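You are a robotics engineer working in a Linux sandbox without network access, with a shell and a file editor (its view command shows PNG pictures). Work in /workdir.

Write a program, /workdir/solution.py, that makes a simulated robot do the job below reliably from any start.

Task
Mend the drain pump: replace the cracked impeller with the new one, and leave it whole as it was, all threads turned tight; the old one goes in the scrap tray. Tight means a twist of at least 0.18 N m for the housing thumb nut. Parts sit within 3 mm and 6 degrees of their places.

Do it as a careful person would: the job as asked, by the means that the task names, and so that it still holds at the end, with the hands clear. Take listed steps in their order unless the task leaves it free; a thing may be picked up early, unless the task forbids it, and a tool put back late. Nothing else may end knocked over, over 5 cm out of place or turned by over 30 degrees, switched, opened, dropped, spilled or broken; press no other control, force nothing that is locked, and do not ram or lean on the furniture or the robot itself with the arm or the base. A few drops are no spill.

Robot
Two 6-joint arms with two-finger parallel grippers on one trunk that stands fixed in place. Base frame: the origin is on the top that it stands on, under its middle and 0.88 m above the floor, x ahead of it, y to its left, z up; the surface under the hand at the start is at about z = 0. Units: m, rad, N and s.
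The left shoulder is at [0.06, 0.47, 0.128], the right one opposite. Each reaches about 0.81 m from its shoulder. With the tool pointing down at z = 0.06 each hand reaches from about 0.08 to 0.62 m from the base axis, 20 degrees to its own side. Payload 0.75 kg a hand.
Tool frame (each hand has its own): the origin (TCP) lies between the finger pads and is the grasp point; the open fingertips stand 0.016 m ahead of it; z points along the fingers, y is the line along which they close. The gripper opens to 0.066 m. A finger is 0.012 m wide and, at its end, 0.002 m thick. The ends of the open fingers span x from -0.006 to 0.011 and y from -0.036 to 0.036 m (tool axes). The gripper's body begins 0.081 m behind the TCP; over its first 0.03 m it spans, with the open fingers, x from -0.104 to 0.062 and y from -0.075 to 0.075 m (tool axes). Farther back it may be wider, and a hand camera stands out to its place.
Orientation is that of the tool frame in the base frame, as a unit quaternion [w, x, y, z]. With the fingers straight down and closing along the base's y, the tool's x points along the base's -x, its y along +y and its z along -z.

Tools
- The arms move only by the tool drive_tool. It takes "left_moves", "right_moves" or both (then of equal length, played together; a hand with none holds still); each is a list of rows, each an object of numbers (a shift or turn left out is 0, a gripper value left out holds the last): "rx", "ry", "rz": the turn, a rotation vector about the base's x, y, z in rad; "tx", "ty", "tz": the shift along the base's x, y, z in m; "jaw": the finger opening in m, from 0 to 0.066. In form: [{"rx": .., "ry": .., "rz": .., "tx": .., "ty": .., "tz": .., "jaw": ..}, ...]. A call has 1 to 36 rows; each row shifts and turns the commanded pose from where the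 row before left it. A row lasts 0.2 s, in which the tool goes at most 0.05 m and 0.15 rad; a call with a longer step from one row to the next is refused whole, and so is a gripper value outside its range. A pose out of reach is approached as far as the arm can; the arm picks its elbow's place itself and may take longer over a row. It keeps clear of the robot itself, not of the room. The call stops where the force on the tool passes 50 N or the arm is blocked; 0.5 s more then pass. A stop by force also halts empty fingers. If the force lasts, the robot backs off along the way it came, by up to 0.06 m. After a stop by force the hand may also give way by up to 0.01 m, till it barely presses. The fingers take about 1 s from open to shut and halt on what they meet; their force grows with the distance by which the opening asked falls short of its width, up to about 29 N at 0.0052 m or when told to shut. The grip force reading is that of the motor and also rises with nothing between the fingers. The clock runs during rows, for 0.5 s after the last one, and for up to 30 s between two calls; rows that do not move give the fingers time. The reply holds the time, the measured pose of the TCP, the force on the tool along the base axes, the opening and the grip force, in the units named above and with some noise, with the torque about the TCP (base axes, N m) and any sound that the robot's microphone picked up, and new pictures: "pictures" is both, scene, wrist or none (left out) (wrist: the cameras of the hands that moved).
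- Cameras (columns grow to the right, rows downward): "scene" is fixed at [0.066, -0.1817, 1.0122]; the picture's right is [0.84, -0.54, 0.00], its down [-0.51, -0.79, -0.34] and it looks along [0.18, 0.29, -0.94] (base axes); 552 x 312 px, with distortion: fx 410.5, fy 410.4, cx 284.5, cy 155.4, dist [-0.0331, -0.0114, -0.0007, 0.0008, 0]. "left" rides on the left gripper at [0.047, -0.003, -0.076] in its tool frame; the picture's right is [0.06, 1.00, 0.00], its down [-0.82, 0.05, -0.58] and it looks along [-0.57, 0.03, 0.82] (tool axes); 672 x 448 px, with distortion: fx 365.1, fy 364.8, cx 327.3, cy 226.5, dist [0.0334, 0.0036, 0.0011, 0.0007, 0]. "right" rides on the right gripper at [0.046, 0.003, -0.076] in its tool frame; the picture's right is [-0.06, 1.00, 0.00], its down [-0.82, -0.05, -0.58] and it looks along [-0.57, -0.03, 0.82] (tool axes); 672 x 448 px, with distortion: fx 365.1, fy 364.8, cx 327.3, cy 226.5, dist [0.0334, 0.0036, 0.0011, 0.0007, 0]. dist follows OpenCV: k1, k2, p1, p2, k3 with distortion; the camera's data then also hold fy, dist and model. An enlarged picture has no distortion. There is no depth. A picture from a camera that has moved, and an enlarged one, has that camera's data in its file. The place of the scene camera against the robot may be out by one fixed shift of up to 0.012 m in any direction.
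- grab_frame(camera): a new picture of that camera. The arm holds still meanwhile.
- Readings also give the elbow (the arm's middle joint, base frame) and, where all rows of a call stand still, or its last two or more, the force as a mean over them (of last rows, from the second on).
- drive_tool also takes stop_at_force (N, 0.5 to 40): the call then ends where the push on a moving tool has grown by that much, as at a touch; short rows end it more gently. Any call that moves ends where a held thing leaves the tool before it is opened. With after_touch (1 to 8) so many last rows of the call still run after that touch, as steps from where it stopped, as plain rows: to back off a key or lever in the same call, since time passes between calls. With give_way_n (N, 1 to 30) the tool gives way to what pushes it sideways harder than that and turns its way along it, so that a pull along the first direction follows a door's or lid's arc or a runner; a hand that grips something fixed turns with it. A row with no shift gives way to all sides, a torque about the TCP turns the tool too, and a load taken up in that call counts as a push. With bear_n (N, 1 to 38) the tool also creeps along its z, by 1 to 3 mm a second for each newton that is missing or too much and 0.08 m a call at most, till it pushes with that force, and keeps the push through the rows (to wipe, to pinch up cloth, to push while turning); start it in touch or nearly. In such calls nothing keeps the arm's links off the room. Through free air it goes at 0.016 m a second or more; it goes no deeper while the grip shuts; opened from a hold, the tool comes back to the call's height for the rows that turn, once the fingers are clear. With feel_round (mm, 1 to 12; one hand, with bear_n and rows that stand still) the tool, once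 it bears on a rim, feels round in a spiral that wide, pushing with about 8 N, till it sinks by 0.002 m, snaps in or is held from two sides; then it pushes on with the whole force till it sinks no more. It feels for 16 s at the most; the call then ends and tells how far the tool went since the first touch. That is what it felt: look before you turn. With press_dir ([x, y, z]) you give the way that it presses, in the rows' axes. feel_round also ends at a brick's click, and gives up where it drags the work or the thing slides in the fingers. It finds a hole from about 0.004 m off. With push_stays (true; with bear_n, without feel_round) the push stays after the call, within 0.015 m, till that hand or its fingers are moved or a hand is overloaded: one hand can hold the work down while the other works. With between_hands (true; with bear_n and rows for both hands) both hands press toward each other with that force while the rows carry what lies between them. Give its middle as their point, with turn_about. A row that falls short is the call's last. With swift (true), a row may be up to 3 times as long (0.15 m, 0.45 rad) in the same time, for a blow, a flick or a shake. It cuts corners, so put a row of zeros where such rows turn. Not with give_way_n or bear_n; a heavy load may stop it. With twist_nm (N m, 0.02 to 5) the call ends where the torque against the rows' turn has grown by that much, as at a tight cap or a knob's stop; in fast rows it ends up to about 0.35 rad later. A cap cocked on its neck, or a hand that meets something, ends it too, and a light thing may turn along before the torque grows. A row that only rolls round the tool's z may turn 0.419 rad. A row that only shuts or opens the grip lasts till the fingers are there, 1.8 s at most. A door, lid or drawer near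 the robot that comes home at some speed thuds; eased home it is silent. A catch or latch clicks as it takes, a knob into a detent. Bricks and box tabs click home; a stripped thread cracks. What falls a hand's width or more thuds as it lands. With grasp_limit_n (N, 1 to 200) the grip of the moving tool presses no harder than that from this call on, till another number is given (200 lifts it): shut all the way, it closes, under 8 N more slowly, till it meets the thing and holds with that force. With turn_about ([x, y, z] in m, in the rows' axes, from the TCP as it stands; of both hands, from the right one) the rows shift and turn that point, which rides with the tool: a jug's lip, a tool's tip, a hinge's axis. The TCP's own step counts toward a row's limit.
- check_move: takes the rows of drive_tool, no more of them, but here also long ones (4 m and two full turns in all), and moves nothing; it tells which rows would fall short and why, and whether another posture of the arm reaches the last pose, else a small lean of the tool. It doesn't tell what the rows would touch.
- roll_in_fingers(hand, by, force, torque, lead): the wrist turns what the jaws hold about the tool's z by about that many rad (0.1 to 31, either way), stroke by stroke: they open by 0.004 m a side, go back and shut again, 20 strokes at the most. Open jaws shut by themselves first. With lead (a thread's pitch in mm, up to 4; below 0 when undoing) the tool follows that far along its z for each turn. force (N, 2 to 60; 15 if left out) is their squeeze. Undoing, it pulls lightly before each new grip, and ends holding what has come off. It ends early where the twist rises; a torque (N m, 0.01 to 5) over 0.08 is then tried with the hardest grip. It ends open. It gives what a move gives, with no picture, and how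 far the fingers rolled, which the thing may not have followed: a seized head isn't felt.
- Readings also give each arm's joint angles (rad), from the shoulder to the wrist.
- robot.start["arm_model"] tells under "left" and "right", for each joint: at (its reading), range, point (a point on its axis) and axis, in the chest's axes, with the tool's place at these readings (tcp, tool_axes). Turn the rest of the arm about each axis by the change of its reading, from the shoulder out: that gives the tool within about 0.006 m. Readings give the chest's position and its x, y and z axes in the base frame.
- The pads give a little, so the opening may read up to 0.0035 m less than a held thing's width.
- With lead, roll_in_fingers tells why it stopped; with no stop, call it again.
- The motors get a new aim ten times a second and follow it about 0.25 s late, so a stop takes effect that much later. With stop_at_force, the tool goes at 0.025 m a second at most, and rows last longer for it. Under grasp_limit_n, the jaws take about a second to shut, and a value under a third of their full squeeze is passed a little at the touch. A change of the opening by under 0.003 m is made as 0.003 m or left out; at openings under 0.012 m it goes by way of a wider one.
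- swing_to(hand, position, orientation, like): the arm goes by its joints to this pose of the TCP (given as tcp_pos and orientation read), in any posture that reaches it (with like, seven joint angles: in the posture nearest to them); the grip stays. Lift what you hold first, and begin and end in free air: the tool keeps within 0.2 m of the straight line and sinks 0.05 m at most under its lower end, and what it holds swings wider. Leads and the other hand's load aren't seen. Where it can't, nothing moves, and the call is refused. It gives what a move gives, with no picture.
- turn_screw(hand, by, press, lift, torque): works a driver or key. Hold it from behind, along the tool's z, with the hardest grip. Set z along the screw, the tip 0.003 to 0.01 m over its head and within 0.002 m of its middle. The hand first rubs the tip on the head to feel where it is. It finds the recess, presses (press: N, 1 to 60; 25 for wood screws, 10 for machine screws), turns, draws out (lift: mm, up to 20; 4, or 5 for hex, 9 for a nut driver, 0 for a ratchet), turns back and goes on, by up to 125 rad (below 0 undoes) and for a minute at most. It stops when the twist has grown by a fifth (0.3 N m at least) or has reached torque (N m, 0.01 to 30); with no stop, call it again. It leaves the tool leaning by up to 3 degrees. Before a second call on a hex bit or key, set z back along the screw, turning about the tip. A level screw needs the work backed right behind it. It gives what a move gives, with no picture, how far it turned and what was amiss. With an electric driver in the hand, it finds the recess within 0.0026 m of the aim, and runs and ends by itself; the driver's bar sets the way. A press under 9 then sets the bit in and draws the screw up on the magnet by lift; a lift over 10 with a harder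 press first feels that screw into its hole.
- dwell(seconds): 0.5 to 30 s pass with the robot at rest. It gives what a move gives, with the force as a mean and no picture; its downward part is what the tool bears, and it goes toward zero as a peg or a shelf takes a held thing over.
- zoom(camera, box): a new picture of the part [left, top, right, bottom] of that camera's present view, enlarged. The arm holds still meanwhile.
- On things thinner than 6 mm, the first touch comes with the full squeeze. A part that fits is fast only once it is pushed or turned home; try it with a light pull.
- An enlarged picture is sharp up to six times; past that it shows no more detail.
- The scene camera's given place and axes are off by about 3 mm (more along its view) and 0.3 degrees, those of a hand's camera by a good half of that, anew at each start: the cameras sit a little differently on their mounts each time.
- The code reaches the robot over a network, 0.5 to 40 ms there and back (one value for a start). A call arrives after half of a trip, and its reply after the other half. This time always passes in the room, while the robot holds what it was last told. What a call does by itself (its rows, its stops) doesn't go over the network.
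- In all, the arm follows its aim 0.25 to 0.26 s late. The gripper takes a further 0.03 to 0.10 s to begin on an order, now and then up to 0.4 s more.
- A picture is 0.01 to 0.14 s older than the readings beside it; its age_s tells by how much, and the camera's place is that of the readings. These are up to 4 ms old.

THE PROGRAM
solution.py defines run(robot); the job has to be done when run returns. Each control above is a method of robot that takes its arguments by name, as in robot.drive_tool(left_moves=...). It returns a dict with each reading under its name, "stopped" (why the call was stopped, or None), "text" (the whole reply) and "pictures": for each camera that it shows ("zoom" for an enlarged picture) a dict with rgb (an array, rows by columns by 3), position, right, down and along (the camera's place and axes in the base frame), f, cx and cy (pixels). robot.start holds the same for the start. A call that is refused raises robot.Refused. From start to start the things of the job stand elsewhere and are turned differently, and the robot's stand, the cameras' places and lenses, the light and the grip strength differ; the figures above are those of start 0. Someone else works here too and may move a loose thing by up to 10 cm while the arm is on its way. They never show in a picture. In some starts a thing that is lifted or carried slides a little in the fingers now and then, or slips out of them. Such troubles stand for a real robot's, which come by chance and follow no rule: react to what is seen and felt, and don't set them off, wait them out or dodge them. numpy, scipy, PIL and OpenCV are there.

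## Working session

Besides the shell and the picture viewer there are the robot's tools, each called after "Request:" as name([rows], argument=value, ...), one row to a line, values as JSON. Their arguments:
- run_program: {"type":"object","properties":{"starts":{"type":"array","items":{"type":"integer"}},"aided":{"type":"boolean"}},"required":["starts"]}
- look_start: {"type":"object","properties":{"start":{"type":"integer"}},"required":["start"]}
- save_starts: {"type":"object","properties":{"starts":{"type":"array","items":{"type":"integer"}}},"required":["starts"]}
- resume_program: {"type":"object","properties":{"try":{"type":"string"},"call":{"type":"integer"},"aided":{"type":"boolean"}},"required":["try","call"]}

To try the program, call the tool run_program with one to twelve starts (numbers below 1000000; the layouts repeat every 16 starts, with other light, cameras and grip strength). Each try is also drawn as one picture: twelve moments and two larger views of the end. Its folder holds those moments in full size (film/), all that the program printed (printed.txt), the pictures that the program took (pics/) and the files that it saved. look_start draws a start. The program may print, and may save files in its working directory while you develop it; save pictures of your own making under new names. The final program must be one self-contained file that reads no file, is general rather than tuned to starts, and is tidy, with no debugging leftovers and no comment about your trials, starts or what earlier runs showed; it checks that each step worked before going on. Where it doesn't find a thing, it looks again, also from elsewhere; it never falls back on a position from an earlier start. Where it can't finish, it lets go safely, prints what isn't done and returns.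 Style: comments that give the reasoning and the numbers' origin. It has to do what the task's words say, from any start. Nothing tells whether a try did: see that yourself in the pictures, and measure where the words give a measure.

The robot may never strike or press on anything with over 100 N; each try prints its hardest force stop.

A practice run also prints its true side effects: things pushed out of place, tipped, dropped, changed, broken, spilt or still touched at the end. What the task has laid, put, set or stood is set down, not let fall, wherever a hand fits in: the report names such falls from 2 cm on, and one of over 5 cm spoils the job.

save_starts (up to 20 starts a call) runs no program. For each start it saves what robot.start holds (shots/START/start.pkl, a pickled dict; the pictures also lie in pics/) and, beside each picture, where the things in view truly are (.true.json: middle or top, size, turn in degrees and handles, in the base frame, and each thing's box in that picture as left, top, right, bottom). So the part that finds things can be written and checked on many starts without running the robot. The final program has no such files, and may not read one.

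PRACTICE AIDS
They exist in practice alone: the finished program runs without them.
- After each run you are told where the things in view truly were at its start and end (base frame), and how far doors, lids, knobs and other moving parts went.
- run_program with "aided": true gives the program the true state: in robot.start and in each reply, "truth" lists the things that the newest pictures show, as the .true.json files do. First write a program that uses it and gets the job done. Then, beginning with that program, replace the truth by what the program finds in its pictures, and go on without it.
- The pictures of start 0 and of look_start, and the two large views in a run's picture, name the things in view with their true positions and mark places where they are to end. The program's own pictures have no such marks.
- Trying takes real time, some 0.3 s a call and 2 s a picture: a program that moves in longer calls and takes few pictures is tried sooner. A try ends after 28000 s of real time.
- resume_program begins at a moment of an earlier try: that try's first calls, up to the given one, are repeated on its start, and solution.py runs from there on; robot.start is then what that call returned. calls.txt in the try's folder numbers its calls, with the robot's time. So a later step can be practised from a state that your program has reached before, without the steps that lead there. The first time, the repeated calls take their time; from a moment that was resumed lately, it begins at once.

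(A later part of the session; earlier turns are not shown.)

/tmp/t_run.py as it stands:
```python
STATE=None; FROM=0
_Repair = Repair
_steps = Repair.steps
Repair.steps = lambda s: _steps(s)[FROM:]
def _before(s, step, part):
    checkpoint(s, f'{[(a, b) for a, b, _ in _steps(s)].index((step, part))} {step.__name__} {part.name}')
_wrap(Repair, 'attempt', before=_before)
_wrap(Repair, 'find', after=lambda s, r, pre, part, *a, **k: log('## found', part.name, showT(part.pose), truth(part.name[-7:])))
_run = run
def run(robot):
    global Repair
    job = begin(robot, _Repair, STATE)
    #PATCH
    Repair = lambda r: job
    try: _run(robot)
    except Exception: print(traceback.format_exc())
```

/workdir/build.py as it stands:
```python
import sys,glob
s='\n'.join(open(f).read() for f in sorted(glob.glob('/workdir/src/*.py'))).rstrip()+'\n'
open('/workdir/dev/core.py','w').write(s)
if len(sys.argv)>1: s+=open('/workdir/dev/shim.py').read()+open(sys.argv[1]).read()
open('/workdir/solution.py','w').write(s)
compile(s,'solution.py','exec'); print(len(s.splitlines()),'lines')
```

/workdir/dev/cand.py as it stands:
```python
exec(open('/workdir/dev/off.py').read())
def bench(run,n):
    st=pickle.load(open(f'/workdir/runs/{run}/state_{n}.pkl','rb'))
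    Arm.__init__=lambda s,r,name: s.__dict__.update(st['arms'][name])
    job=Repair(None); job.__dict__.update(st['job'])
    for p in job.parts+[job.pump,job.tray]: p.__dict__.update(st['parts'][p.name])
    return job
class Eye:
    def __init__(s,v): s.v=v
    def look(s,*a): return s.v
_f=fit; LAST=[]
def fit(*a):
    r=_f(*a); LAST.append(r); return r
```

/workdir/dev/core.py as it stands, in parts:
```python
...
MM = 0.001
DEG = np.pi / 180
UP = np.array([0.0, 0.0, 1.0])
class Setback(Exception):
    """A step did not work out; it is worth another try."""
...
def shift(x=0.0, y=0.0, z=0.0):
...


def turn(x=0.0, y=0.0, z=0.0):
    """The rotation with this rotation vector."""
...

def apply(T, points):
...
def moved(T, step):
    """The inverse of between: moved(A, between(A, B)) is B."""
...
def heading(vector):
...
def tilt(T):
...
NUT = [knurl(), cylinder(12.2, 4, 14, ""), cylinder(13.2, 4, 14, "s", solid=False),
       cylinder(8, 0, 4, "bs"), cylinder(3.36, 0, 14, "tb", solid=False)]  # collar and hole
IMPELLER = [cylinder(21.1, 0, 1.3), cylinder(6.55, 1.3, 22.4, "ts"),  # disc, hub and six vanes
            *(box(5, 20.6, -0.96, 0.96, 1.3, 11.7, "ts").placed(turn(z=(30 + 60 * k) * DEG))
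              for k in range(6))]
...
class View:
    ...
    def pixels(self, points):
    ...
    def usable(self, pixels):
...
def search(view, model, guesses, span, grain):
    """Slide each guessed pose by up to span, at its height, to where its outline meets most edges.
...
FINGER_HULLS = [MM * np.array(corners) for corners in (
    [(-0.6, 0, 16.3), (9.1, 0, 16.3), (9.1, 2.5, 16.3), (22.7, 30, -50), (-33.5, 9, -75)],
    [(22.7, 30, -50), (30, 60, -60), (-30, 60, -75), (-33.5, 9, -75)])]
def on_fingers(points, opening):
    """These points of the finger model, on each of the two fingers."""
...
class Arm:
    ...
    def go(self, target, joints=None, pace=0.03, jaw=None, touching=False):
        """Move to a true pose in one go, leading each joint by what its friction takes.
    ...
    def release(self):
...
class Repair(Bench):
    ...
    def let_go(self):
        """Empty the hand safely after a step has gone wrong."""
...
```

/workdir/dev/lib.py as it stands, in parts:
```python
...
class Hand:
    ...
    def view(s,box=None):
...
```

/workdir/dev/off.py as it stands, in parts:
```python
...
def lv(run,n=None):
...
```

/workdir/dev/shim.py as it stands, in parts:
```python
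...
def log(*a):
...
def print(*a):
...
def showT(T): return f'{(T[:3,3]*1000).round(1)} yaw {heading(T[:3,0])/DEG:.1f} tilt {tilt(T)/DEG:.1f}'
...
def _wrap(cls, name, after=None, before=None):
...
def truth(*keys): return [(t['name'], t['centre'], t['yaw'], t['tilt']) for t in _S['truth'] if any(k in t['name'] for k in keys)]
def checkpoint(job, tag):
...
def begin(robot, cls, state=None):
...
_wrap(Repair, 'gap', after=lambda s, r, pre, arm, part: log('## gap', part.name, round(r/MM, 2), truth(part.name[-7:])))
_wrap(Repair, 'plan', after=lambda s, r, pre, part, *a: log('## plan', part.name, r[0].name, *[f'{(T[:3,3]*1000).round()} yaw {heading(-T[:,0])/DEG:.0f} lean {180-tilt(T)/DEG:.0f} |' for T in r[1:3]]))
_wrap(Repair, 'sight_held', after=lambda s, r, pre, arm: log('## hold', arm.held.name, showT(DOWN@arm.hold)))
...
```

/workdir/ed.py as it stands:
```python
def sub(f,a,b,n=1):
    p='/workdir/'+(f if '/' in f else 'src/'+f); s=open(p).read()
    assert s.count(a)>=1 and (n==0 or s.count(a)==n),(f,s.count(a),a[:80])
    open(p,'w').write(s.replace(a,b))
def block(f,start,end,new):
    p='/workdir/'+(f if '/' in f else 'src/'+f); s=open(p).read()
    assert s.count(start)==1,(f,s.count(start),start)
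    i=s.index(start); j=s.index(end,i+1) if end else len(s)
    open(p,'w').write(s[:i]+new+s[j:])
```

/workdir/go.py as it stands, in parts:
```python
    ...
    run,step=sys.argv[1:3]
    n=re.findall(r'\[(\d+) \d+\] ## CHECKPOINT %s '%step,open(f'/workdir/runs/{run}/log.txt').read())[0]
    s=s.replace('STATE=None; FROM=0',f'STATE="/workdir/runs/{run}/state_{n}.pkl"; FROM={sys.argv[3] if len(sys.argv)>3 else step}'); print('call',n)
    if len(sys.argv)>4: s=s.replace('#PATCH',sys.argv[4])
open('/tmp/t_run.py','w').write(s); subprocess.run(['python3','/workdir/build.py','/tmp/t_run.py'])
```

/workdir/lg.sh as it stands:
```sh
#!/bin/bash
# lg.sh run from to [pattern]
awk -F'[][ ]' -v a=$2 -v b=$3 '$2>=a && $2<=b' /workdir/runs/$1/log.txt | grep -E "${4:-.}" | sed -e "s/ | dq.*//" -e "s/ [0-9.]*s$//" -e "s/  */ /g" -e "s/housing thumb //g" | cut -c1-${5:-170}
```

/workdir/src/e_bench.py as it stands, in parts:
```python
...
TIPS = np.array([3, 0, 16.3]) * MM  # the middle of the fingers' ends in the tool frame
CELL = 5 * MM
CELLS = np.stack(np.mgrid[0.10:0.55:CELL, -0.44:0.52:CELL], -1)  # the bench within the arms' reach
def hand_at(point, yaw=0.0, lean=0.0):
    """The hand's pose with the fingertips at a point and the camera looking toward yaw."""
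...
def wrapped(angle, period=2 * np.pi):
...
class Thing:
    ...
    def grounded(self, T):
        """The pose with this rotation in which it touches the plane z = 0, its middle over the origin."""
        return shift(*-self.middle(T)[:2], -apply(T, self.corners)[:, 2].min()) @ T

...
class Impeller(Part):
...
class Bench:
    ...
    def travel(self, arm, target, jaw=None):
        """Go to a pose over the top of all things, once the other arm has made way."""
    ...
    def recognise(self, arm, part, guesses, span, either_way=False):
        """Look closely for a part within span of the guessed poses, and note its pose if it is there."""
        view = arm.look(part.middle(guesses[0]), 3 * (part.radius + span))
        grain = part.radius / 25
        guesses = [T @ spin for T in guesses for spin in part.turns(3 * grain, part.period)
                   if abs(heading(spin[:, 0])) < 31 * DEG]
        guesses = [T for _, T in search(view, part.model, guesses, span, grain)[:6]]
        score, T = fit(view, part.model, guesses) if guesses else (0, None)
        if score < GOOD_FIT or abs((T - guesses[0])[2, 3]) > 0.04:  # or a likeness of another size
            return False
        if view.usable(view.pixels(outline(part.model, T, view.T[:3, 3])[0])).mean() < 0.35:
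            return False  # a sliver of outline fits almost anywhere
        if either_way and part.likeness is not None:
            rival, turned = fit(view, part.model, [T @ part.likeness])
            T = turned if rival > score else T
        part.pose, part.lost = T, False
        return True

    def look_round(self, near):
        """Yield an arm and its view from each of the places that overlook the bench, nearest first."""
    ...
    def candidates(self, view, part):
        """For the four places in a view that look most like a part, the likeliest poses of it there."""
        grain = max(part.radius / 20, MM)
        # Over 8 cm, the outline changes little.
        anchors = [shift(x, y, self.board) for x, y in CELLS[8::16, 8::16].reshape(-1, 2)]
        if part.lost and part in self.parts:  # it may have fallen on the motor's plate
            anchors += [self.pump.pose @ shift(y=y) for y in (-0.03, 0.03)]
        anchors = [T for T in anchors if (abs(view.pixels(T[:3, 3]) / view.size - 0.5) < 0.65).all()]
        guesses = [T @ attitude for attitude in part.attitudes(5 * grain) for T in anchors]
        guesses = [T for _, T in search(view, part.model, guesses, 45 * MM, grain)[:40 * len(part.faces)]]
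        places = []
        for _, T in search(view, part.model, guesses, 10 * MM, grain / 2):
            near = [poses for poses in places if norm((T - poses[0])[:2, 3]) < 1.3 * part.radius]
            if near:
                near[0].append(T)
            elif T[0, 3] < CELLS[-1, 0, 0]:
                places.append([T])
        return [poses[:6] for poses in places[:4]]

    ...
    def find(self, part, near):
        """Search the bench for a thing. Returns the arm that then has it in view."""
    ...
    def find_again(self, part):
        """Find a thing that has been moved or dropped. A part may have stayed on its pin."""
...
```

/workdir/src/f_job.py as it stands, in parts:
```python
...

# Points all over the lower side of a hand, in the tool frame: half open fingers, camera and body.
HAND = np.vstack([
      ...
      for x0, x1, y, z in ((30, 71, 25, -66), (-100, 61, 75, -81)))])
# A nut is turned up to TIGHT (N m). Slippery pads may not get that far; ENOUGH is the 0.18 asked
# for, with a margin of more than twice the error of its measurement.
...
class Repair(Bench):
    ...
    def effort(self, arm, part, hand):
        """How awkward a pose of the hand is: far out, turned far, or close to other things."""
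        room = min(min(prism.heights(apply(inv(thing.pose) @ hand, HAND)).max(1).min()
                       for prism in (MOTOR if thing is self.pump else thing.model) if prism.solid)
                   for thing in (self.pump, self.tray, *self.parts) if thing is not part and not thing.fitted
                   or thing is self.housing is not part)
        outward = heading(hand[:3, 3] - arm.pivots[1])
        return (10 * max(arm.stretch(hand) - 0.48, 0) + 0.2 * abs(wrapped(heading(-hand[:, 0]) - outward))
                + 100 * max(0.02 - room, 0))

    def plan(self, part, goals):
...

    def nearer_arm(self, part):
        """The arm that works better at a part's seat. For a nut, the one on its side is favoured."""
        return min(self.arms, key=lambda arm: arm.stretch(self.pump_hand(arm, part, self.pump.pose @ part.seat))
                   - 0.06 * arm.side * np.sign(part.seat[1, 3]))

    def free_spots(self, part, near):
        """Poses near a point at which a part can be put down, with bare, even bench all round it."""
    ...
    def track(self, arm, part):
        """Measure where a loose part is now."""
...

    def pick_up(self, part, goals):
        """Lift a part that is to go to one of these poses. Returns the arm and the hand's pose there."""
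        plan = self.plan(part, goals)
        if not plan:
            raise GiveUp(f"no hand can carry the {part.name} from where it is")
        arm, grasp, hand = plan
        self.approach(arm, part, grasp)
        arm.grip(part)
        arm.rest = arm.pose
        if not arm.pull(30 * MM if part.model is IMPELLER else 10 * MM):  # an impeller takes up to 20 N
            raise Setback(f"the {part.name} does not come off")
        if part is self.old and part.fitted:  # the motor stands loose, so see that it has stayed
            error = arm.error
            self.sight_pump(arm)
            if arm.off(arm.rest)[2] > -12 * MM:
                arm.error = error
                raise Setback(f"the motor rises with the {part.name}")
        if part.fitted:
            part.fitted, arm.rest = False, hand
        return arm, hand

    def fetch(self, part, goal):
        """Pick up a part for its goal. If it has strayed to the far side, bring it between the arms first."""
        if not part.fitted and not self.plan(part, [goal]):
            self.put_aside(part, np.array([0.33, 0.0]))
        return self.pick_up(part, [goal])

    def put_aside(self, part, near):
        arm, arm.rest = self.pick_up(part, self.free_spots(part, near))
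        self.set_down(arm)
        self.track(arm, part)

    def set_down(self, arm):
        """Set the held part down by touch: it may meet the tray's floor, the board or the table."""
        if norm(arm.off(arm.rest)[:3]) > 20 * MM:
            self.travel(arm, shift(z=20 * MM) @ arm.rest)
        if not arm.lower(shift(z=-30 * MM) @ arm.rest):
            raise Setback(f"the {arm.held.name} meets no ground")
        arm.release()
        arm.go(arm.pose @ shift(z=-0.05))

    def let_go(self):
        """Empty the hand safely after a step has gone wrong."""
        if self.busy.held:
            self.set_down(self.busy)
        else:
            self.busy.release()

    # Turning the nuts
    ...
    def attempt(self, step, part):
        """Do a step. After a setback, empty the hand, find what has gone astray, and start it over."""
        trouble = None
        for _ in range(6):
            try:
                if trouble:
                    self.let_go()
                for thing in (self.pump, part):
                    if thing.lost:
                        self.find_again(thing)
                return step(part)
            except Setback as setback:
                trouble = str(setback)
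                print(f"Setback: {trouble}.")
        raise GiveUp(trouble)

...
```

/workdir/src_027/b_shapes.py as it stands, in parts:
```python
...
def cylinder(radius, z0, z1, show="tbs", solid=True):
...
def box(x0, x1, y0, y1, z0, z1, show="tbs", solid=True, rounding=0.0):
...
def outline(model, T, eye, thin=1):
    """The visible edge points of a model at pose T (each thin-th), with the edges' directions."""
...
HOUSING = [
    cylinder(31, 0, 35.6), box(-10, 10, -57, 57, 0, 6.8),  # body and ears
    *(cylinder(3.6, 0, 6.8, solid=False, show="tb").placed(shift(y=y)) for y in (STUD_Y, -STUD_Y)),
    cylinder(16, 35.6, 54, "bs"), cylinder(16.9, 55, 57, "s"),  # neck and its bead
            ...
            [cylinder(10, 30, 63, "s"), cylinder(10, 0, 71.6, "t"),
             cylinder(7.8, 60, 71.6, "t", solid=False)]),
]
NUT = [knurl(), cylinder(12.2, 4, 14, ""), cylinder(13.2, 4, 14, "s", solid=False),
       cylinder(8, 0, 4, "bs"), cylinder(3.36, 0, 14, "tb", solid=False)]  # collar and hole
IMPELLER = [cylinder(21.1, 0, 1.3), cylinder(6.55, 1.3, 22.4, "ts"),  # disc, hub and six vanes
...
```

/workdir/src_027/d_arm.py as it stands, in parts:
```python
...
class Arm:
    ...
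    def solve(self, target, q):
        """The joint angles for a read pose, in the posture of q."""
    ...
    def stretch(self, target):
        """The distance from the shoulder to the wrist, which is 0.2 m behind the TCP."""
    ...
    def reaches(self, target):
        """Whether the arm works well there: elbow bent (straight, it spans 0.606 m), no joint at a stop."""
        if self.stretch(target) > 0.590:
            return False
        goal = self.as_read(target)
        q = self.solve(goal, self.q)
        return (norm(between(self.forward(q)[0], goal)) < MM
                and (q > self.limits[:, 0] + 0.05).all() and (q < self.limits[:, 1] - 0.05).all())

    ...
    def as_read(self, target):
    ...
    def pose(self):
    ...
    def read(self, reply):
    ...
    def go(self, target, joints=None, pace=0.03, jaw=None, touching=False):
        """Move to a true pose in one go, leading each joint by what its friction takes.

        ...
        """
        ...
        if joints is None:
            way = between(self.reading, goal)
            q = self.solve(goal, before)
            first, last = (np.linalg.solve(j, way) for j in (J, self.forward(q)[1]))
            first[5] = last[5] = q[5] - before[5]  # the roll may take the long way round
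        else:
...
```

```bash
cd /workdir && cat > /tmp/e.py <<'E'
import sys; sys.path.insert(0,'/workdir')
from ed import *
sub('b_shapes.py','''    cylinder(31, 0, 35.6), box(-10, 10, -57, 57, 0, 6.8),  # body and ears
''','''    cylinder(31, 0, 35.6), cylinder(27, 0, 30, "b", solid=False),  # body and its mouth
    box(-10, 10, -57, -26.5, 0, 6.8), box(-10, 10, 26.5, 57, 0, 6.8),  # ears, with their holes
''')
sub('b_shapes.py','cylinder(7.8, 60, 71.6','cylinder(7.5, 60, 71.6')
sub('b_shapes.py','cylinder(8, 0, 4, "bs"), cylinder(3.36, 0, 14, "tb", solid=False)','cylinder(7.1, 0.3, 4, "bs"), cylinder(3.36, 0.4, 14, "tb", solid=False)')
sub('b_shapes.py','cylinder(3.36, 0.4,','cylinder(3.36, 0.3,')
block('e_bench.py','        if view.usable(view.pixels(outline(part','        part.pose, part.lost = T, False','''
        def in_view(T):
            return view.usable(view.pixels(outline(part.model, T, view.T[:3, 3])[0]))

        if in_view(T).mean() < 0.35:  # a sliver of outline fits almost anywhere
            return False
        if either_way and part.likeness is not None:  # count the points on edges against those off them
            _, T = max((score, T), fit(view, part.model, [T @ part.likeness]),
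                       key=lambda entry: (2 * entry[0] - 1) * in_view(entry[1]).sum())
''')
sub('e_bench.py','''        guesses = [T for _, T in search(view, part.model, guesses, 45 * MM, grain)[:40 * len(part.faces)]]
''','''        guesses = [moved(T, np.r_[np.zeros(5), yaw * grain / part.radius]) for yaw in (-1.7, 0, 1.7)
                   for _, T in search(view, part.model, guesses, 45 * MM, grain)[:20 + 20 * len(part.faces)]]
''')
sub('e_bench.py','''        guesses = [moved(T, np.r_[np.zeros(5), yaw * grain / part.radius]) for yaw in (-1.7, 0, 1.7)
                   for _, T in search(view, part.model, guesses, 45 * MM, grain)[:20 + 20 * len(part.faces)]]
''','''        found = search(view, part.model, guesses, 45 * MM, grain)[:20 + 20 * len(part.faces)]
        guesses = [pose((turn(z=k * grain / part.radius) @ T)[:3, :3], T[:3, 3])
                   for _, T in found for k in (-1.7, 0, 1.7)]
''')
sub('d_arm.py','''        """Whether the arm works well there: elbow bent (straight, it spans 0.606 m), no joint at a stop."""
        if self.stretch(target) > 0.590:
''','''        """Whether the arm works well there: elbow and wrist bent, and no joint at a stop."""
        if self.stretch(target) > 0.590:  # straight, it spans 0.606 m
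''')
sub('d_arm.py','''goal)) < MM
                and''','''goal)) < MM and q[4] > 0.25
                and''')
sub('d_arm.py','''            q = self.solve(goal, before)
''','''            q = np.clip(self.solve(goal, before), *self.limits.T * 0.99)
''')
block('f_job.py','# Points all over','# A nut is turned up','''# Points all over the lower side of a hand, in the tool frame: half open fingers; camera, body and wrist.
HAND = np.vstack([
    *(np.linspace(finger[0], finger[3:], 8).reshape(-1, 3) for hull in FINGER_HULLS
      for finger in on_fingers(hull, 0.04)),
    *on_fingers(FINGER_HULLS[1], 0.04),
    *(np.mgrid[x0:x1:20, -y:y + 1:25, z:z + 1].reshape(3, -1).T * MM
      for x0, x1, y, z in ((30, 71, 25, -66), (-100, 61, 75, -81), (-40, 41, 25, -140), (-40, 41, 25, -200)))])
# With its fingertips on the bench, a hand would touch it at a lean of 42 degrees, or of 59 toward its camera.
LEAN_OUT, LEAN_IN = 35 * DEG, -52 * DEG
''')
sub('f_job.py','''        """How awkward a pose of the hand is: far out, turned far, or close to other things."""''','''        """How awkward a pose of the hand is: far out or in, turned far, or close to other things."""''')
sub('f_job.py','''        return (10 * max(arm.stretch(hand) - 0.48, 0) + 0.2 * abs(wrapped(heading(-hand[:, 0]) - outward))
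                + 100 * max(0.02 - room, 0))
''','''        body = apply(hand, HAND[HAND[:, 2] < -0.06])
        low = (body[body[:, 2] < self.board + 0.06, :2] - CELLS[0, 0]) / CELL
        cluttered = ~self.bare[tuple(np.clip(low, 0, np.subtract(self.bare.shape, 1)).astype(int).T)]
        return (10 * max(abs(arm.stretch(hand) - 0.36) - 0.12, 0) + 100 * max(0.02 - room, 0)
                + 0.2 * abs(wrapped(heading(-hand[:, 0]) - outward)) + 0.1 * cluttered.sum())
''')
sub('f_job.py','''    def nearer_arm(self''','''    def plan_turn(self, part, spots):
        """Like plan, for a toppled part: the hand takes it leaning one way, and sets it down leaning the other."""
        waist = apply(part.pose, part.waist * UP)
        floor = apply(part.pose, part.corners)[:, 2].min()
        yaws = heading(part.pose[:, 2]) + np.arange(12 if tilt(part.pose) > 165 * DEG else 1) * 30 * DEG
        grasps = []
        for arm, yaw, lean in itertools.product(self.arms, yaws, LEAN_OUT - np.arange(5) * 15 * DEG):
            grasp = hand_at(waist, yaw, lean) @ shift(z=5 * MM)
            grasp = shift(z=max(floor + 5.5 * MM - apply(grasp, TIPS)[2], 0)) @ grasp  # their corners are lower
            if arm.reaches(grasp):
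                grasps.append((self.effort(arm, part, grasp) - 2 * lean, arm, grasp))
        for _, arm, grasp in sorted(grasps, key=lambda entry: entry[0]):
            hold = inv(grasp) @ part.pose
            hands = [T @ turn(z=yaw * DEG) @ part.grounded(hand_at(0 * UP, 0, LEAN_IN) @ hold) @ inv(hold)
                     for T in spots for yaw in range(0, 360, 20)]
            hands = [hand for hand in hands if arm.reaches(shift(z=-0.02) @ hand)]
            if hands:
                return arm, grasp, min(hands, key=lambda hand: self.effort(arm, part, hand))

    def nearer_arm(self''')
sub('e_bench.py','''        """The pose with this rotation in which it touches the plane z = 0, its middle over the origin."""''','''        """The pose, shifted so that the thing touches the plane z = 0 with its middle over the origin."""''')
sub('f_job.py','''    def pick_up(self, part, goals):
        """Lift a part that is to go to one of these poses. Returns the arm and the hand's pose there."""
        plan = self.plan(part, goals)
''','''    def pick_up(self, part, plan):
        """Lift a part as planned. Returns the arm, and the hand's pose at the end of the way."""
''')
block('f_job.py','    def fetch(','    def set_down(','''    def fetch(self, part, goal):
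        """Pick up a part for its goal. If it has strayed to the far side, bring it between the arms first."""
        self.stand_up(part)
        plan = self.plan(part, [goal])
        if not plan and not part.fitted:
            self.put_aside(part, np.array([0.33, 0.0]))
            plan = self.plan(part, [goal])
        return self.pick_up(part, plan)

    def put_aside(self, part, near):
        self.stand_up(part)
        arm, arm.rest = self.pick_up(part, self.plan(part, self.free_spots(part, near)))
        self.set_down(arm)
        self.track(arm, part)

    def stand_up(self, part):
        """Right a toppled part, by up to 87 degrees at a time. It tips over the rest of the way by itself."""
        for _ in range(4):
            if part.toppled:
                beside = self.pump.pose[:2, 3] + (0.1, 0.24 * np.sign(part.pose[1, 3]))
                arm, arm.rest = self.pick_up(part, self.plan_turn(part, self.free_spots(part, beside)))
                self.set_down(arm)
                self.find_again(part)
        if part.toppled:
            raise Setback(f"the {part.name} does not stand up")

''')
sub('f_job.py','''        for _ in range(6):
            try:''','''        for _ in range(10):
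            try:''')
sub('dev/shim.py',"_wrap(Repair, 'plan', after=lambda s, r, pre, part, *a: log(","for _n in ('plan', 'plan_turn'): _wrap(Repair, _n, after=lambda s, r, pre, part, *a: r and log(")
E
python3 /tmp/e.py; python3 build.py; cat > /tmp/c.py <<'E'
exec(open('/workdir/dev/cand.py').read())
job=bench('027_start56',631); h=job.housing; h.lost=True
for n,z in ((172,173),(175,176)):
    v=lv('027_start56',n); t=time.time(); C=job.candidates(v,h); print(time.time()-t)
    z=lv('027_start56',z)
    for c in C:
        t=time.time(); print(showT(c[0]),job.recognise(Eye(z),h,c,15*MM,True),[(round(s,2),showT(T)) for s,T in LAST],time.time()-t); LAST.clear()
def sh(arm,T): return f'{(apply(T,TIPS)*1000).round()} yaw {heading(-T[:,0])/DEG:.0f} lean {180-tilt(T)/DEG:.0f} q {arm.solve(arm.as_read(T),arm.q).round(2)} e {job.effort(arm,h,T):.2f}'
t=time.time(); r=job.plan_turn(h,[shift(.39,.31,job.board),shift(.36,.26,job.board)]); print(time.time()-t,r[0].name,sh(*r[:2]),sh(r[0],r[2]),sep='\n')
T0=h.pose
for y in range(0,360,30):
    h.pose=shift(.37,.27,job.board-.012)@turn(z=y*DEG)@h.grounded(T0); r=job.plan_turn(h,[shift(.39,.31,job.board)]); print(r[0].name,sh(*r[:2]))
job=bench('027_start48',0+int(re.findall(r'\[(\d+) \d+\] ## CHECKPOINT 2',open('runs/027_start48/log.txt').read())[0])); h=job.nuts[1]; h.lost=True
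v=lv('027_start48',103); t=time.time(); C=job.candidates(v,h); print(time.time()-t); z=lv('027_start48',104)
for c in C: print([round(tilt(T)/DEG) for T in c],showT(c[0]),job.recognise(Eye(z),h,c,15*MM,True),[(round(s,2),showT(T)) for s,T in LAST]); LAST.clear()
E
python3 /tmp/c.py
```

```text
1432 lines
13.46423625946045
[336.8 182.1  53.7] yaw -151.4 tilt 120.0 False [(np.float64(0.0), '[361.6 195.   55.4] yaw 12.5 tilt 121.0')] 0.3319828510284424
[298.1 510.9  55.4] yaw -149.7 tilt 121.0 False [(0.0, '[313.4 486.9  59.2] yaw -16.1 tilt 127.0')] 0.08471512794494629
[414.  366.2  39.6] yaw 39.5 tilt 90.0 True [(np.float64(0.81), '[421.6 366.6  27. ] yaw 39.7 tilt 90.1'), (np.float64(0.78), '[421.6 366.6  27.2] yaw -139.9 tilt 90.3')] 0.4495093822479248
[543.6 287.1  59.2] yaw -98.5 tilt 127.0 True [(np.float64(0.67), '[543.9 281.9  61.6] yaw -89.0 tilt 129.9'), (np.float64(0.61), '[543.6 281.   62. ] yaw 129.6 tilt 130.0')] 0.36538243293762207
20.351648330688477
[161.8 456.8  40. ] yaw -90.0 tilt 90.0 False [] 0.06220221519470215
[547.2 353.4  39.6] yaw -177.9 tilt 90.0 True [(np.float64(0.71), '[530.2 352.6  54. ] yaw 176.2 tilt 87.4'), (np.float64(0.64), '[545.2 353.6  41.8] yaw -3.9 tilt 87.4')] 0.3917415142059326
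[432.2 483.1  53.7] yaw 151.4 tilt 120.0 False [(np.float64(0.3), '[256.7 400.5 163.2] yaw 176.8 tilt 115.0')] 0.2582204341888428
[234.6 183.   55.4] yaw 25.4 tilt 121.0 False [(np.float64(0.0), '[249.6 207.8  46.1] yaw -157.0 tilt 118.6')] 0.20183897018432617
0.13002538681030273
left
[529. 403.  52.] yaw 92 lean 35 q [-0.14  0.5   1.54  0.69  1.23  1.19] e 0.34
[412. 319.  59.] yaw -0 lean 52 q [ 0.68 -0.03  2.51 -1.79  0.54  2.32] e 0.08
left [361. 290.  29.] yaw 92 lean 35 q [0.16 0.11 2.28 0.92 0.84 1.11] e 0.42
left [352. 283.  29.] yaw 122 lean 35 q [ 0.32 -0.06  2.5   1.19  0.43  1.43] e 0.54
left [347. 272.  28.] yaw 152 lean 20 q [ 0.61 -0.05  2.35 -0.05  0.46 -2.96] e 0.61
left [350. 261.  29.] yaw -178 lean 35 q [ 0.9   0.01  2.39 -1.01  0.56 -1.34] e 0.49
left [357. 252.  29.] yaw -148 lean 35 q [ 0.97  0.2   2.12 -0.76  0.94 -1.09] e 0.59
left [368. 248.  29.] yaw -118 lean 35 q [ 0.92  0.38  1.81 -0.55  1.26 -0.86] e 0.38
left [379. 250.  29.] yaw -88 lean 35 q [ 0.81  0.54  1.53 -0.36  1.52 -0.61] e 0.38
left [389. 257.  28.] yaw -58 lean 20 q [ 0.63  0.47  1.57 -0.1   1.41 -0.34] e 0.09
left [393. 268.  28.] yaw -28 lean 20 q [0.52 0.48 1.55 0.05 1.44 0.03] e 0.01
left [391. 279.  28.] yaw 2 lean 20 q [0.41 0.43 1.64 0.19 1.37 0.39] e 0.11
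left [383. 288.  29.] yaw 32 lean 35 q [0.24 0.47 1.68 0.47 1.44 0.64] e 0.51
left [372. 292.  29.] yaw 62 lean 35 q [0.16 0.3  1.98 0.68 1.16 0.87] e 0.31
2.0844972133636475
[90, 90, 90, 90, 90, 90] [ 521.4 -249.6   25.3] yaw 84.7 tilt 90.0 False []
[90, 90, 90, 90, 90, 90] [ 505.8 -267.8   25.3] yaw -98.5 tilt 90.0 False []
[90, 90, 90, 90, 90, 90] [ 277.2 -161.5   25.3] yaw 98.5 tilt 90.0 False []
[90, 90, 90, 90, 90, 90] [325.8 -98.5  25.3] yaw 0.0 tilt 90.0 False []
```

```bash
cd /workdir && cat > dev/t_drop.py <<'E'
STATE=None; SEED=0
def run(robot):
    job = begin(robot, Repair, STATE); rng = np.random.default_rng(SEED)
    for part in (job.new, job.housing, job.nuts[0], job.nuts[1], job.old):
        try:
            side = np.sign(part.pose[1, 3] - 0.02)
            spots = job.free_spots(part, job.pump.pose[:2, 3] + (0.1, 0.2 * side))
            arm = job.left if side > 0 else job.right
            opts = []
            for k in range(6 if part.model is IMPELLER else 12):
                yaw = heading(part.pose[:, 0]) + k * (60 if part.model is IMPELLER else 30) * DEG
                g = hand_at(apply(part.pose, part.tips * UP), yaw, 30 * DEG) @ shift(z=2 * MM)
                if part is job.housing: g = shift(z=0.008) @ g
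                if part.model is NUT: g = shift(z=0.002) @ g
                if arm.reaches(g): opts.append((job.effort(arm, part, g) + rng.uniform(0, .5), g))
            g = min(opts, key=lambda e: e[0])[1]
            hs = [hand_at(T[:3, 3] + (0, 0, 0.075 if part is job.housing else 0.045), y * DEG, -80 * DEG) for T in spots for y in range(0, 360, 20)]
            h = min((h for h in hs if arm.reaches(h)), key=lambda h: job.effort(arm, part, h))
            job.pick_up(part, (arm, g, h))
            job.travel(arm, h); arm.release(); arm.go(arm.pose @ shift(z=-0.04)); part.lost = True
        except Exception: print(traceback.format_exc()); job.let_go()
    for arm, view in job.look_round(np.array([0.3, -0.3])): log('## wide', view.n, truth('imp', 'nut', 'p housing'))
    checkpoint(job, '5 dropped')
E
cat > drop.py <<'E'
import sys,re,subprocess
run,step,seed=sys.argv[1:4]
n=re.findall(r'\[(\d+) \d+\] ## CHECKPOINT %s '%step,open(f'/workdir/runs/{run}/log.txt').read())[0]
open('/tmp/t_run.py','w').write(open('/workdir/dev/t_drop.py').read().replace('STATE=None; SEED=0',f'STATE="/workdir/runs/{run}/state_{n}.pkl"; SEED={seed}')); print('call',n)
subprocess.run(['python3','/workdir/build.py','/tmp/t_run.py'])
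E
python3 drop.py 027_start49 5 1
```

```text
1553 lines
call 449
```

Request:
resume_program(try="027_start49", call=449, aided=true)

```text
start 49: the program ran to its end; ended at 1157 s after 266 calls; force stops 0; side effects: none; picture: runs/029_start49/film.png
truly, at the start (base frame, m): pump housing middle [0.237, 0.058, 0.12], turned -92.0 degrees; new impeller middle [0.454, 0.19, 0.019], turned 131.0 degrees; housing thumb nut middle [0.26, 0.104, 0.103], turned -92.0 degrees; housing thumb nut middle [0.256, 0.01, 0.103], turned -92.0 degrees; cracked impeller middle [0.258, 0.057, 0.108], turned -92.0 degrees; drainer scrap top [0.266, -0.103, 0.011], turned -92.0 degrees; drain pump motor middle [0.258, 0.057, 0.059], turned -92.0 degrees; scrap tray middle [0.266, -0.103, 0.02], turned -92.0 degrees; order card middle [0.467, 0.028, 0.536], turned 178.0 degrees; drain pump work board middle [0.341, 0.014, 0.001], turned -92.0 degrees; bag of socks middle [0.583, 0.199, 0.543]; counter zero key middle [0.504, -0.201, 0.028], slid to -0.0 (shut 0.0, open 0.003); drain pump leaflet middle [0.618, 0.172, 0.128], turned -92.0 degrees; token counter switch middle [0.495, -0.236, 0.024], turned to -0.0 degrees (shut 0.0, open 40.0); token counter weighing pan middle [0.583, -0.187, 0.08], slid to 0.0 (shut -0.002, open 0.024); peg tray middle [0.623, 0.047, 0.55], turned -92.0 degrees
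truly, at the end (base frame, m): pump housing middle [0.445, 0.131, 0.026], turned -142.0 degrees; new impeller middle [0.373, 0.259, 0.007], turned -174.0 degrees; housing thumb nut middle [0.408, 0.342, 0.002], turned -106.0 degrees; housing thumb nut middle [0.416, -0.141, 0.014], turned 62.0 degrees; cracked impeller middle [0.346, -0.198, 0.007], turned 171.0 degrees; drainer scrap top [0.266, -0.103, 0.011], turned -92.0 degrees; wash card middle [0.228, -0.532, -0.004], turned -177.0 degrees; ticket printer switch middle [0.458, -0.524, 0.073], turned to 40.0 degrees (shut 0.0, open 40.0); print key middle [0.502, -0.484, 0.093], slid to -0.0 (shut 0.0, open 0.003); wash card middle [0.358, -0.528, -0.004], turned -100.0 degrees; token counter switch middle [0.495, -0.236, 0.024], turned to -0.0 degrees (shut 0.0, open 40.0); ticket printer lid middle [0.577, -0.487, 0.096], turned to -0.0 degrees (shut 0.0, open 100.0); scrap tray middle [0.266, -0.103, 0.02], turned -92.0 degrees; drain pump motor middle [0.258, 0.057, 0.059], turned -92.0 degrees; counter zero key middle [0.504, -0.201, 0.028], slid to -0.0 (shut 0.0, open 0.003); ticket roll middle [0.578, -0.487, 0.059], turned 88.0 degrees
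truly, parts that move: counter zero key slides from 0 (shut) to 3 (open) mm: -0 at the start, -0 to -0 on the way, -0 at the end; token counter switch turns from 0 (shut) to 40 (open) degrees: -0 at the start, -0 to -0 on the way, -0 at the end; token counter weighing pan slides from -2 (shut) to 24 (open) mm: 0 at the start, 0 to 0 on the way, 0 at the end; ticket printer lid turns from 0 (shut) to 100 (open) degrees: -0 at the start, -0 to -0 on the way, -0 at the end; sealer time dial turns from 0 (shut) to 180 (open) degrees: 120 at the start, 120 to 120 on the way, 120 at the end; sealer arm turns from 0 (shut) to 20 (open) degrees: -0 at the start, -0 to -0 on the way, -0 at the end; print key slides from 0 (shut) to 3 (open) mm: -0 at the start, -0 to -0 on the way, -0 at the end; ticket printer switch turns from 0 (shut) to 40 (open) degrees: 40 at the start, 40 to 40 on the way, 40 at the end
```

```bash
cd /workdir; ./lg.sh 029_start49 0 2000 'fit|PRINT|grip|STOP|heard' 110 | head -60; grep -h wide runs/029_start49/log.txt | tail -4 | cut -c1-400; python3 drop.py 027_start60 5 2
```

```text
[466 818] fit v116 imp 0.84 [461. 197.6 3.5] yaw -17.7 tilt 1.2 
[470 822] fit v117 imp 0.83 [460.6 196.7 3.4] yaw -17.7 tilt 1.1 
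[471 822] fit v118 imp 0.86 [460.6 196.8 3.4] yaw -17.7 tilt 1.1 
[474 825] fit v119 imp 0.85 [460.4 196.4 3.3] yaw -17.7 tilt 1.2 
[477 827] fit v120 imp 0.81 [460.7 196.6 3.2] yaw -17.5 tilt 1.2 
[478 829] ## grip new impeller 0.0117
[511 877] fit v123 housing 0.94 [397. 389. -1.5] yaw -1.2 tilt 0.8 
[514 880] fit v124 housing 0.90 [397.3 389.1 -1.7] yaw -1.2 tilt 0.8 
[515 880] fit v125 housing 0.90 [397.3 389.1 -1.7] yaw -1.2 tilt 0.8 
[518 883] fit v126 housing 0.85 [397.8 389.7 -1.5] yaw -1.2 tilt 0.8 
[521 886] fit v127 housing 0.86 [397.8 389.6 -1.5] yaw -1.0 tilt 0.9 
[524 888] fit v128 housing 0.85 [397.5 389.9 -1.6] yaw -1.2 tilt 0.7 
[525 890] ## grip housing 0.0311
[558 939] fit v131 nut 0.95 [262.2 318.4 -0.5] yaw 62.4 tilt 2.3 
[561 942] fit v132 nut 0.98 [262.2 318.5 -1.1] yaw 62.4 tilt 2.2 
[562 942] fit v133 nut 0.99 [262.2 318.5 -1. ] yaw 62.4 tilt 2.3 
[565 944] fit v134 nut 0.99 [262. 319.1 -1.3] yaw 62.4 tilt 2.8 
[566 946] ## grip left thumb nut 0.0242
[600 1000] fit v137 nut 0.95 [ 211.5 -283.5 -6.7] yaw -24.7 tilt 2.0 
[604 1003] fit v138 nut 0.93 [ 211.4 -283.1 -6.7] yaw -24.6 tilt 2.0 
[605 1003] fit v139 nut 0.98 [ 211.4 -283.1 -6.6] yaw -24.7 tilt 2.0 
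[608 1006] fit v140 nut 0.98 [ 211.1 -282.7 -6.4] yaw -24.6 tilt 2.4 
[611 1008] fit v141 nut 0.98 [ 210.9 -282.8 -6.5] yaw -24.7 tilt 2.4 
[615 1012] fit v142 nut 0.98 [ 211.3 -282.9 -6.3] yaw -24.6 tilt 2.7 
[616 1013] ## grip right thumb nut 0.0238
[649 1070] fit v145 imp 0.91 [274.8 -94.5 10.2] yaw -31.4 tilt 0.5 
[653 1074] fit v146 imp 0.87 [274.9 -94.5 10.3] yaw -31.5 tilt 0.6 
[654 1074] fit v147 imp 0.88 [275. -94.5 10.2] yaw -31.5 tilt 0.5 
[657 1077] fit v148 imp 0.89 [274.2 -94.5 10.3] yaw -31.5 tilt 0.4 
[660 1079] fit v149 imp 0.90 [274.6 -94.6 10.3] yaw -31.6 tilt 0.5 
[661 1081] ## grip cracked impeller 0.0118
[706 1147] ## wide 156 [('pump housing', [0.445, 0.131, 0.026], -142.0, 121), ('new impeller', [0.373, 0.259, 0.007], -174.0, 180), ('housing thumb nut', [0.408, 0.342, 0.002], -106.0, 0), ('housing thumb nut', [0.416, -0.141, 0.014], 62.0, 180), ('cracked impeller', [0.346, -0.198, 0.007], 171.0, 0)]
[709 1150] ## wide 157 [('pump housing', [0.445, 0.131, 0.026], -142.0, 121), ('new impeller', [0.373, 0.259, 0.007], -174.0, 180), ('housing thumb nut', [0.408, 0.342, 0.002], -106.0, 0), ('housing thumb nut', [0.416, -0.141, 0.014], 62.0, 180), ('cracked impeller', [0.346, -0.198, 0.007], 171.0, 0)]
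[712 1154] ## wide 158 [('pump housing', [0.445, 0.131, 0.026], -142.0, 121), ('new impeller', [0.373, 0.259, 0.007], -174.0, 180), ('housing thumb nut', [0.408, 0.342, 0.002], -106.0, 0), ('housing thumb nut', [0.416, -0.141, 0.014], 62.0, 180), ('cracked impeller', [0.346, -0.198, 0.007], 171.0, 0)]
[715 1157] ## wide 159 [('pump housing', [0.445, 0.131, 0.026], -142.0, 121), ('new impeller', [0.373, 0.259, 0.007], -174.0, 180), ('housing thumb nut', [0.408, 0.342, 0.002], -106.0, 0), ('housing thumb nut', [0.416, -0.141, 0.014], 62.0, 180), ('cracked impeller', [0.346, -0.198, 0.007], 171.0, 0)]
1553 lines
call 471
```

View /workdir/runs/029_start49/film.png

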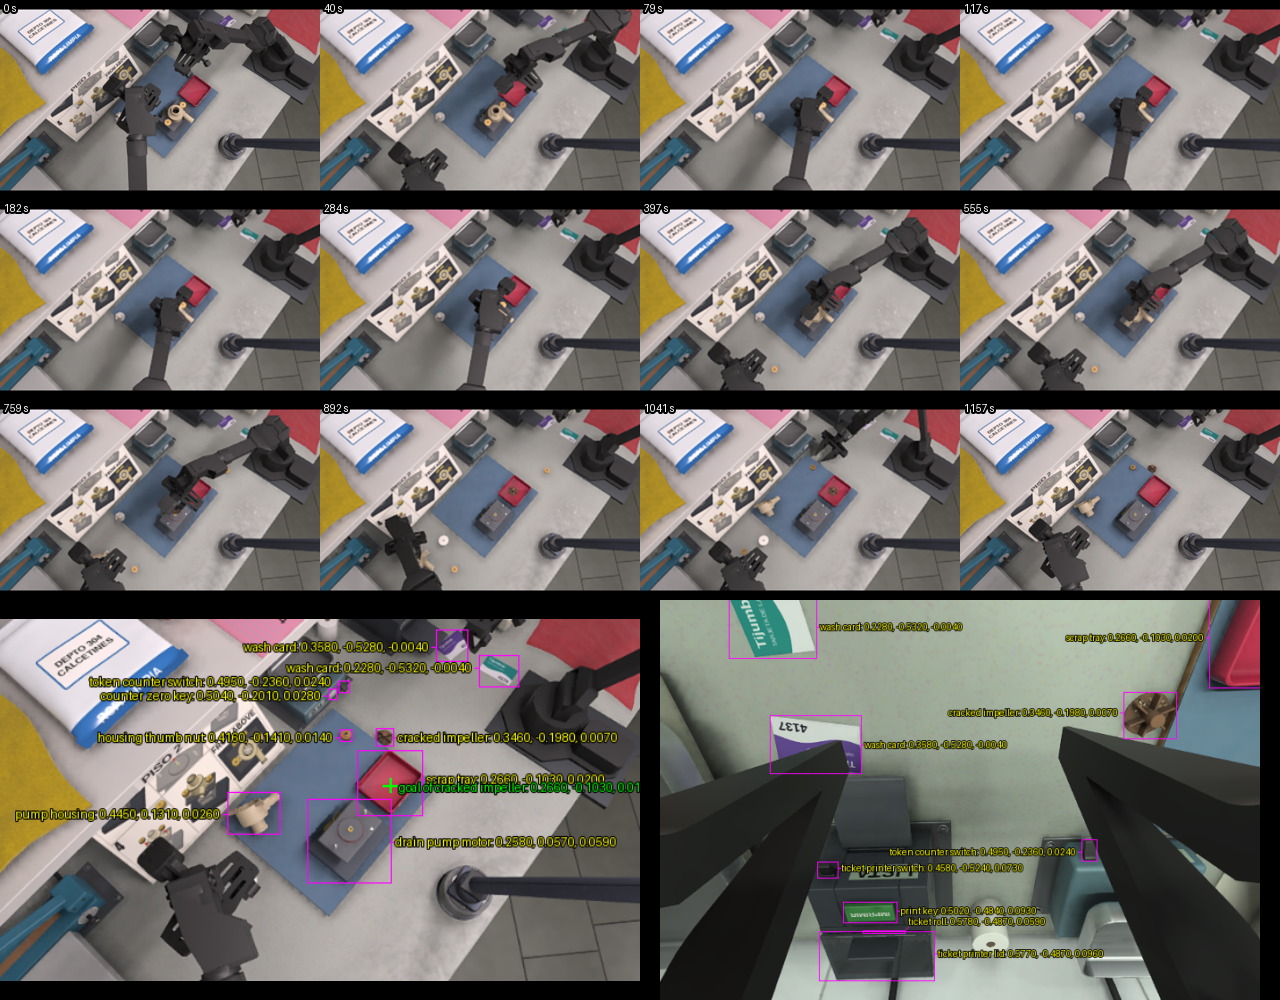

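Request:
resume_program(try="027_start60", call=471, aided=true)

```text
start 60: the program ran to its end; ended at 1143 s after 240 calls; force stops 0; side effects: none; picture: runs/030_start60/film.png
truly, at the start (base frame, m): pump housing middle [0.248, 0.046, 0.118], turned -94.0 degrees; new impeller middle [0.444, 0.207, 0.004], turned 71.0 degrees; housing thumb nut middle [0.272, 0.091, 0.101], turned -94.0 degrees; housing thumb nut middle [0.265, -0.002, 0.101], turned -94.0 degrees; cracked impeller middle [0.268, 0.044, 0.106], turned -94.0 degrees; drainer scrap top [0.271, -0.116, 0.009], turned -94.0 degrees; drain pump motor middle [0.268, 0.044, 0.057], turned -94.0 degrees; scrap tray middle [0.271, -0.116, 0.017], turned -94.0 degrees; drain pump work board middle [0.35, -0.002, -0.001], turned -94.0 degrees; order card middle [0.476, 0.009, 0.534], turned 176.0 degrees; sponge middle [0.48, -0.1, 0.549]; bag of socks middle [0.594, 0.174, 0.542]; clothes peg middle [0.567, 0.027, 0.541], turned -92.0 degrees; counter zero key middle [0.506, -0.222, 0.026], slid to -0.0 (shut 0.0, open 0.003); drain pump leaflet middle [0.634, 0.139, 0.126], turned -93.0 degrees; clothes peg jaw middle [0.584, 0.031, 0.541], turned to -0.0 degrees (shut 0.0, open 16.0)
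truly, at the end (base frame, m): pump housing middle [0.253, 0.38, 0.02], turned -2.0 degrees; new impeller middle [0.488, 0.281, 0.004], turned 60.0 degrees; housing thumb nut middle [0.387, 0.26, 0.006], turned 92.0 degrees; housing thumb nut middle [0.37, -0.24, 0.0], turned 127.0 degrees; cracked impeller middle [0.416, -0.068, 0.016], turned -6.0 degrees; drainer scrap top [0.271, -0.116, 0.009], turned -94.0 degrees; print key middle [0.496, -0.504, 0.091], slid to -0.0 (shut 0.0, open 0.003); wash card middle [0.22, -0.544, -0.006], turned -179.0 degrees; wash card middle [0.35, -0.543, -0.006], turned -102.0 degrees; token counter switch middle [0.496, -0.256, 0.022], turned to -0.0 degrees (shut 0.0, open 40.0); ticket printer lid middle [0.571, -0.509, 0.094], turned to -0.0 degrees (shut 0.0, open 100.0); counter zero key middle [0.506, -0.222, 0.026], slid to -0.0 (shut 0.0, open 0.003); scrap tray middle [0.271, -0.116, 0.017], turned -94.0 degrees; ticket roll middle [0.571, -0.509, 0.056], turned 86.0 degrees; drain pump motor middle [0.268, 0.045, 0.057], turned -94.0 degrees; token counter weighing pan middle [0.585, -0.21, 0.078], slid to 0.0 (shut -0.002, open 0.024)
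truly, parts that move: counter zero key slides from 0 (shut) to 3 (open) mm: -0 at the start, -0 to -0 on the way, -0 at the end; clothes peg jaw turns from 0 (shut) to 16 (open) degrees: -0 at the start, -0 to -0 on the way, -0 at the end; token counter switch turns from 0 (shut) to 40 (open) degrees: -0 at the start, -0 to -0 on the way, -0 at the end; ticket printer lid turns from 0 (shut) to 100 (open) degrees: -0 at the start, -0 to -0 on the way, -0 at the end; token counter weighing pan slides from -2 (shut) to 24 (open) mm: 0 at the start, 0 to 0 on the way, 0 at the end; sealer time dial turns from 0 (shut) to 180 (open) degrees: 60 at the start, 60 to 60 on the way, 60 at the end; sealer arm turns from 0 (shut) to 20 (open) degrees: -0 at the start, -0 to -0 on the way, -0 at the end; print key slides from 0 (shut) to 3 (open) mm: -0 at the start, -0 to -0 on the way, -0 at the end
Traceback (most recent call last):
  File "solution.py", line 1549, in run
    job.pick_up(part, (arm, g, h))
    ~~~~~~~~~~~^^^^^^^^^^^^^^^^^^^
  File "solution.py", line 1167, in pick_up
    self.approach(arm, part, grasp)
    ~~~~~~~~~~~~~^^^^^^^^^^^^^^^^^^
  File "solution.py", line 1152, in approach
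    arm.steer(lambda: aim(0.025), 3 * MM)
    ~~~~~~~~~^^^^^^^^^^^^^^^^^^^^^^^^^^^^
  File "solution.py", line 620, in steer
    target = aim()
  File "solution.py", line 1152, in <lambda>
    arm.steer(lambda: aim(0.025), 3 * MM)
                      ~~~^^^^^^^
  File "solution.py", line 1148, in aim
    self.track(arm, part)
    ~~~~~~~~~~^^^^^^^^^^^
  File "solution.py", line 1138, in track
    raise Setback(f"the {part.name} is not where it was")
<run_path>.Setback: the new impeller is not where it was
```

```bash
cd /workdir; grep -h wide runs/030_start60/log.txt | tail -1 | cut -c1-400; python3 - <<'E'
from ed import *
sub('dev/t_drop.py',"            side = np.sign","            if part is job.new: job.find(part, part.pose[:3, 3])\n            side = np.sign")
sub('dev/t_drop.py',"0.075 if part is job.housing else 0.045), y * DEG, -80 * DEG)","0.08 if part is job.housing else 0.05), y * DEG, (-92 if part is job.housing else -82) * DEG)")
sub('dev/t_drop.py',"    job = begin(","    Impeller.faces = [(0, 0)]\n    job = begin(")
E
python3 drop.py 027_start53 5 3
```

```text
[711 1143] ## wide 156 [('pump housing', [0.253, 0.38, 0.02], -2.0, 127), ('new impeller', [0.488, 0.281, 0.004], 60.0, 0), ('housing thumb nut', [0.387, 0.26, 0.006], 92.0, 90), ('housing thumb nut', [0.37, -0.24, 0.0], 127.0, 0), ('cracked impeller', [0.416, -0.068, 0.016], -6.0, 0)]
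1555 lines
call 455
```

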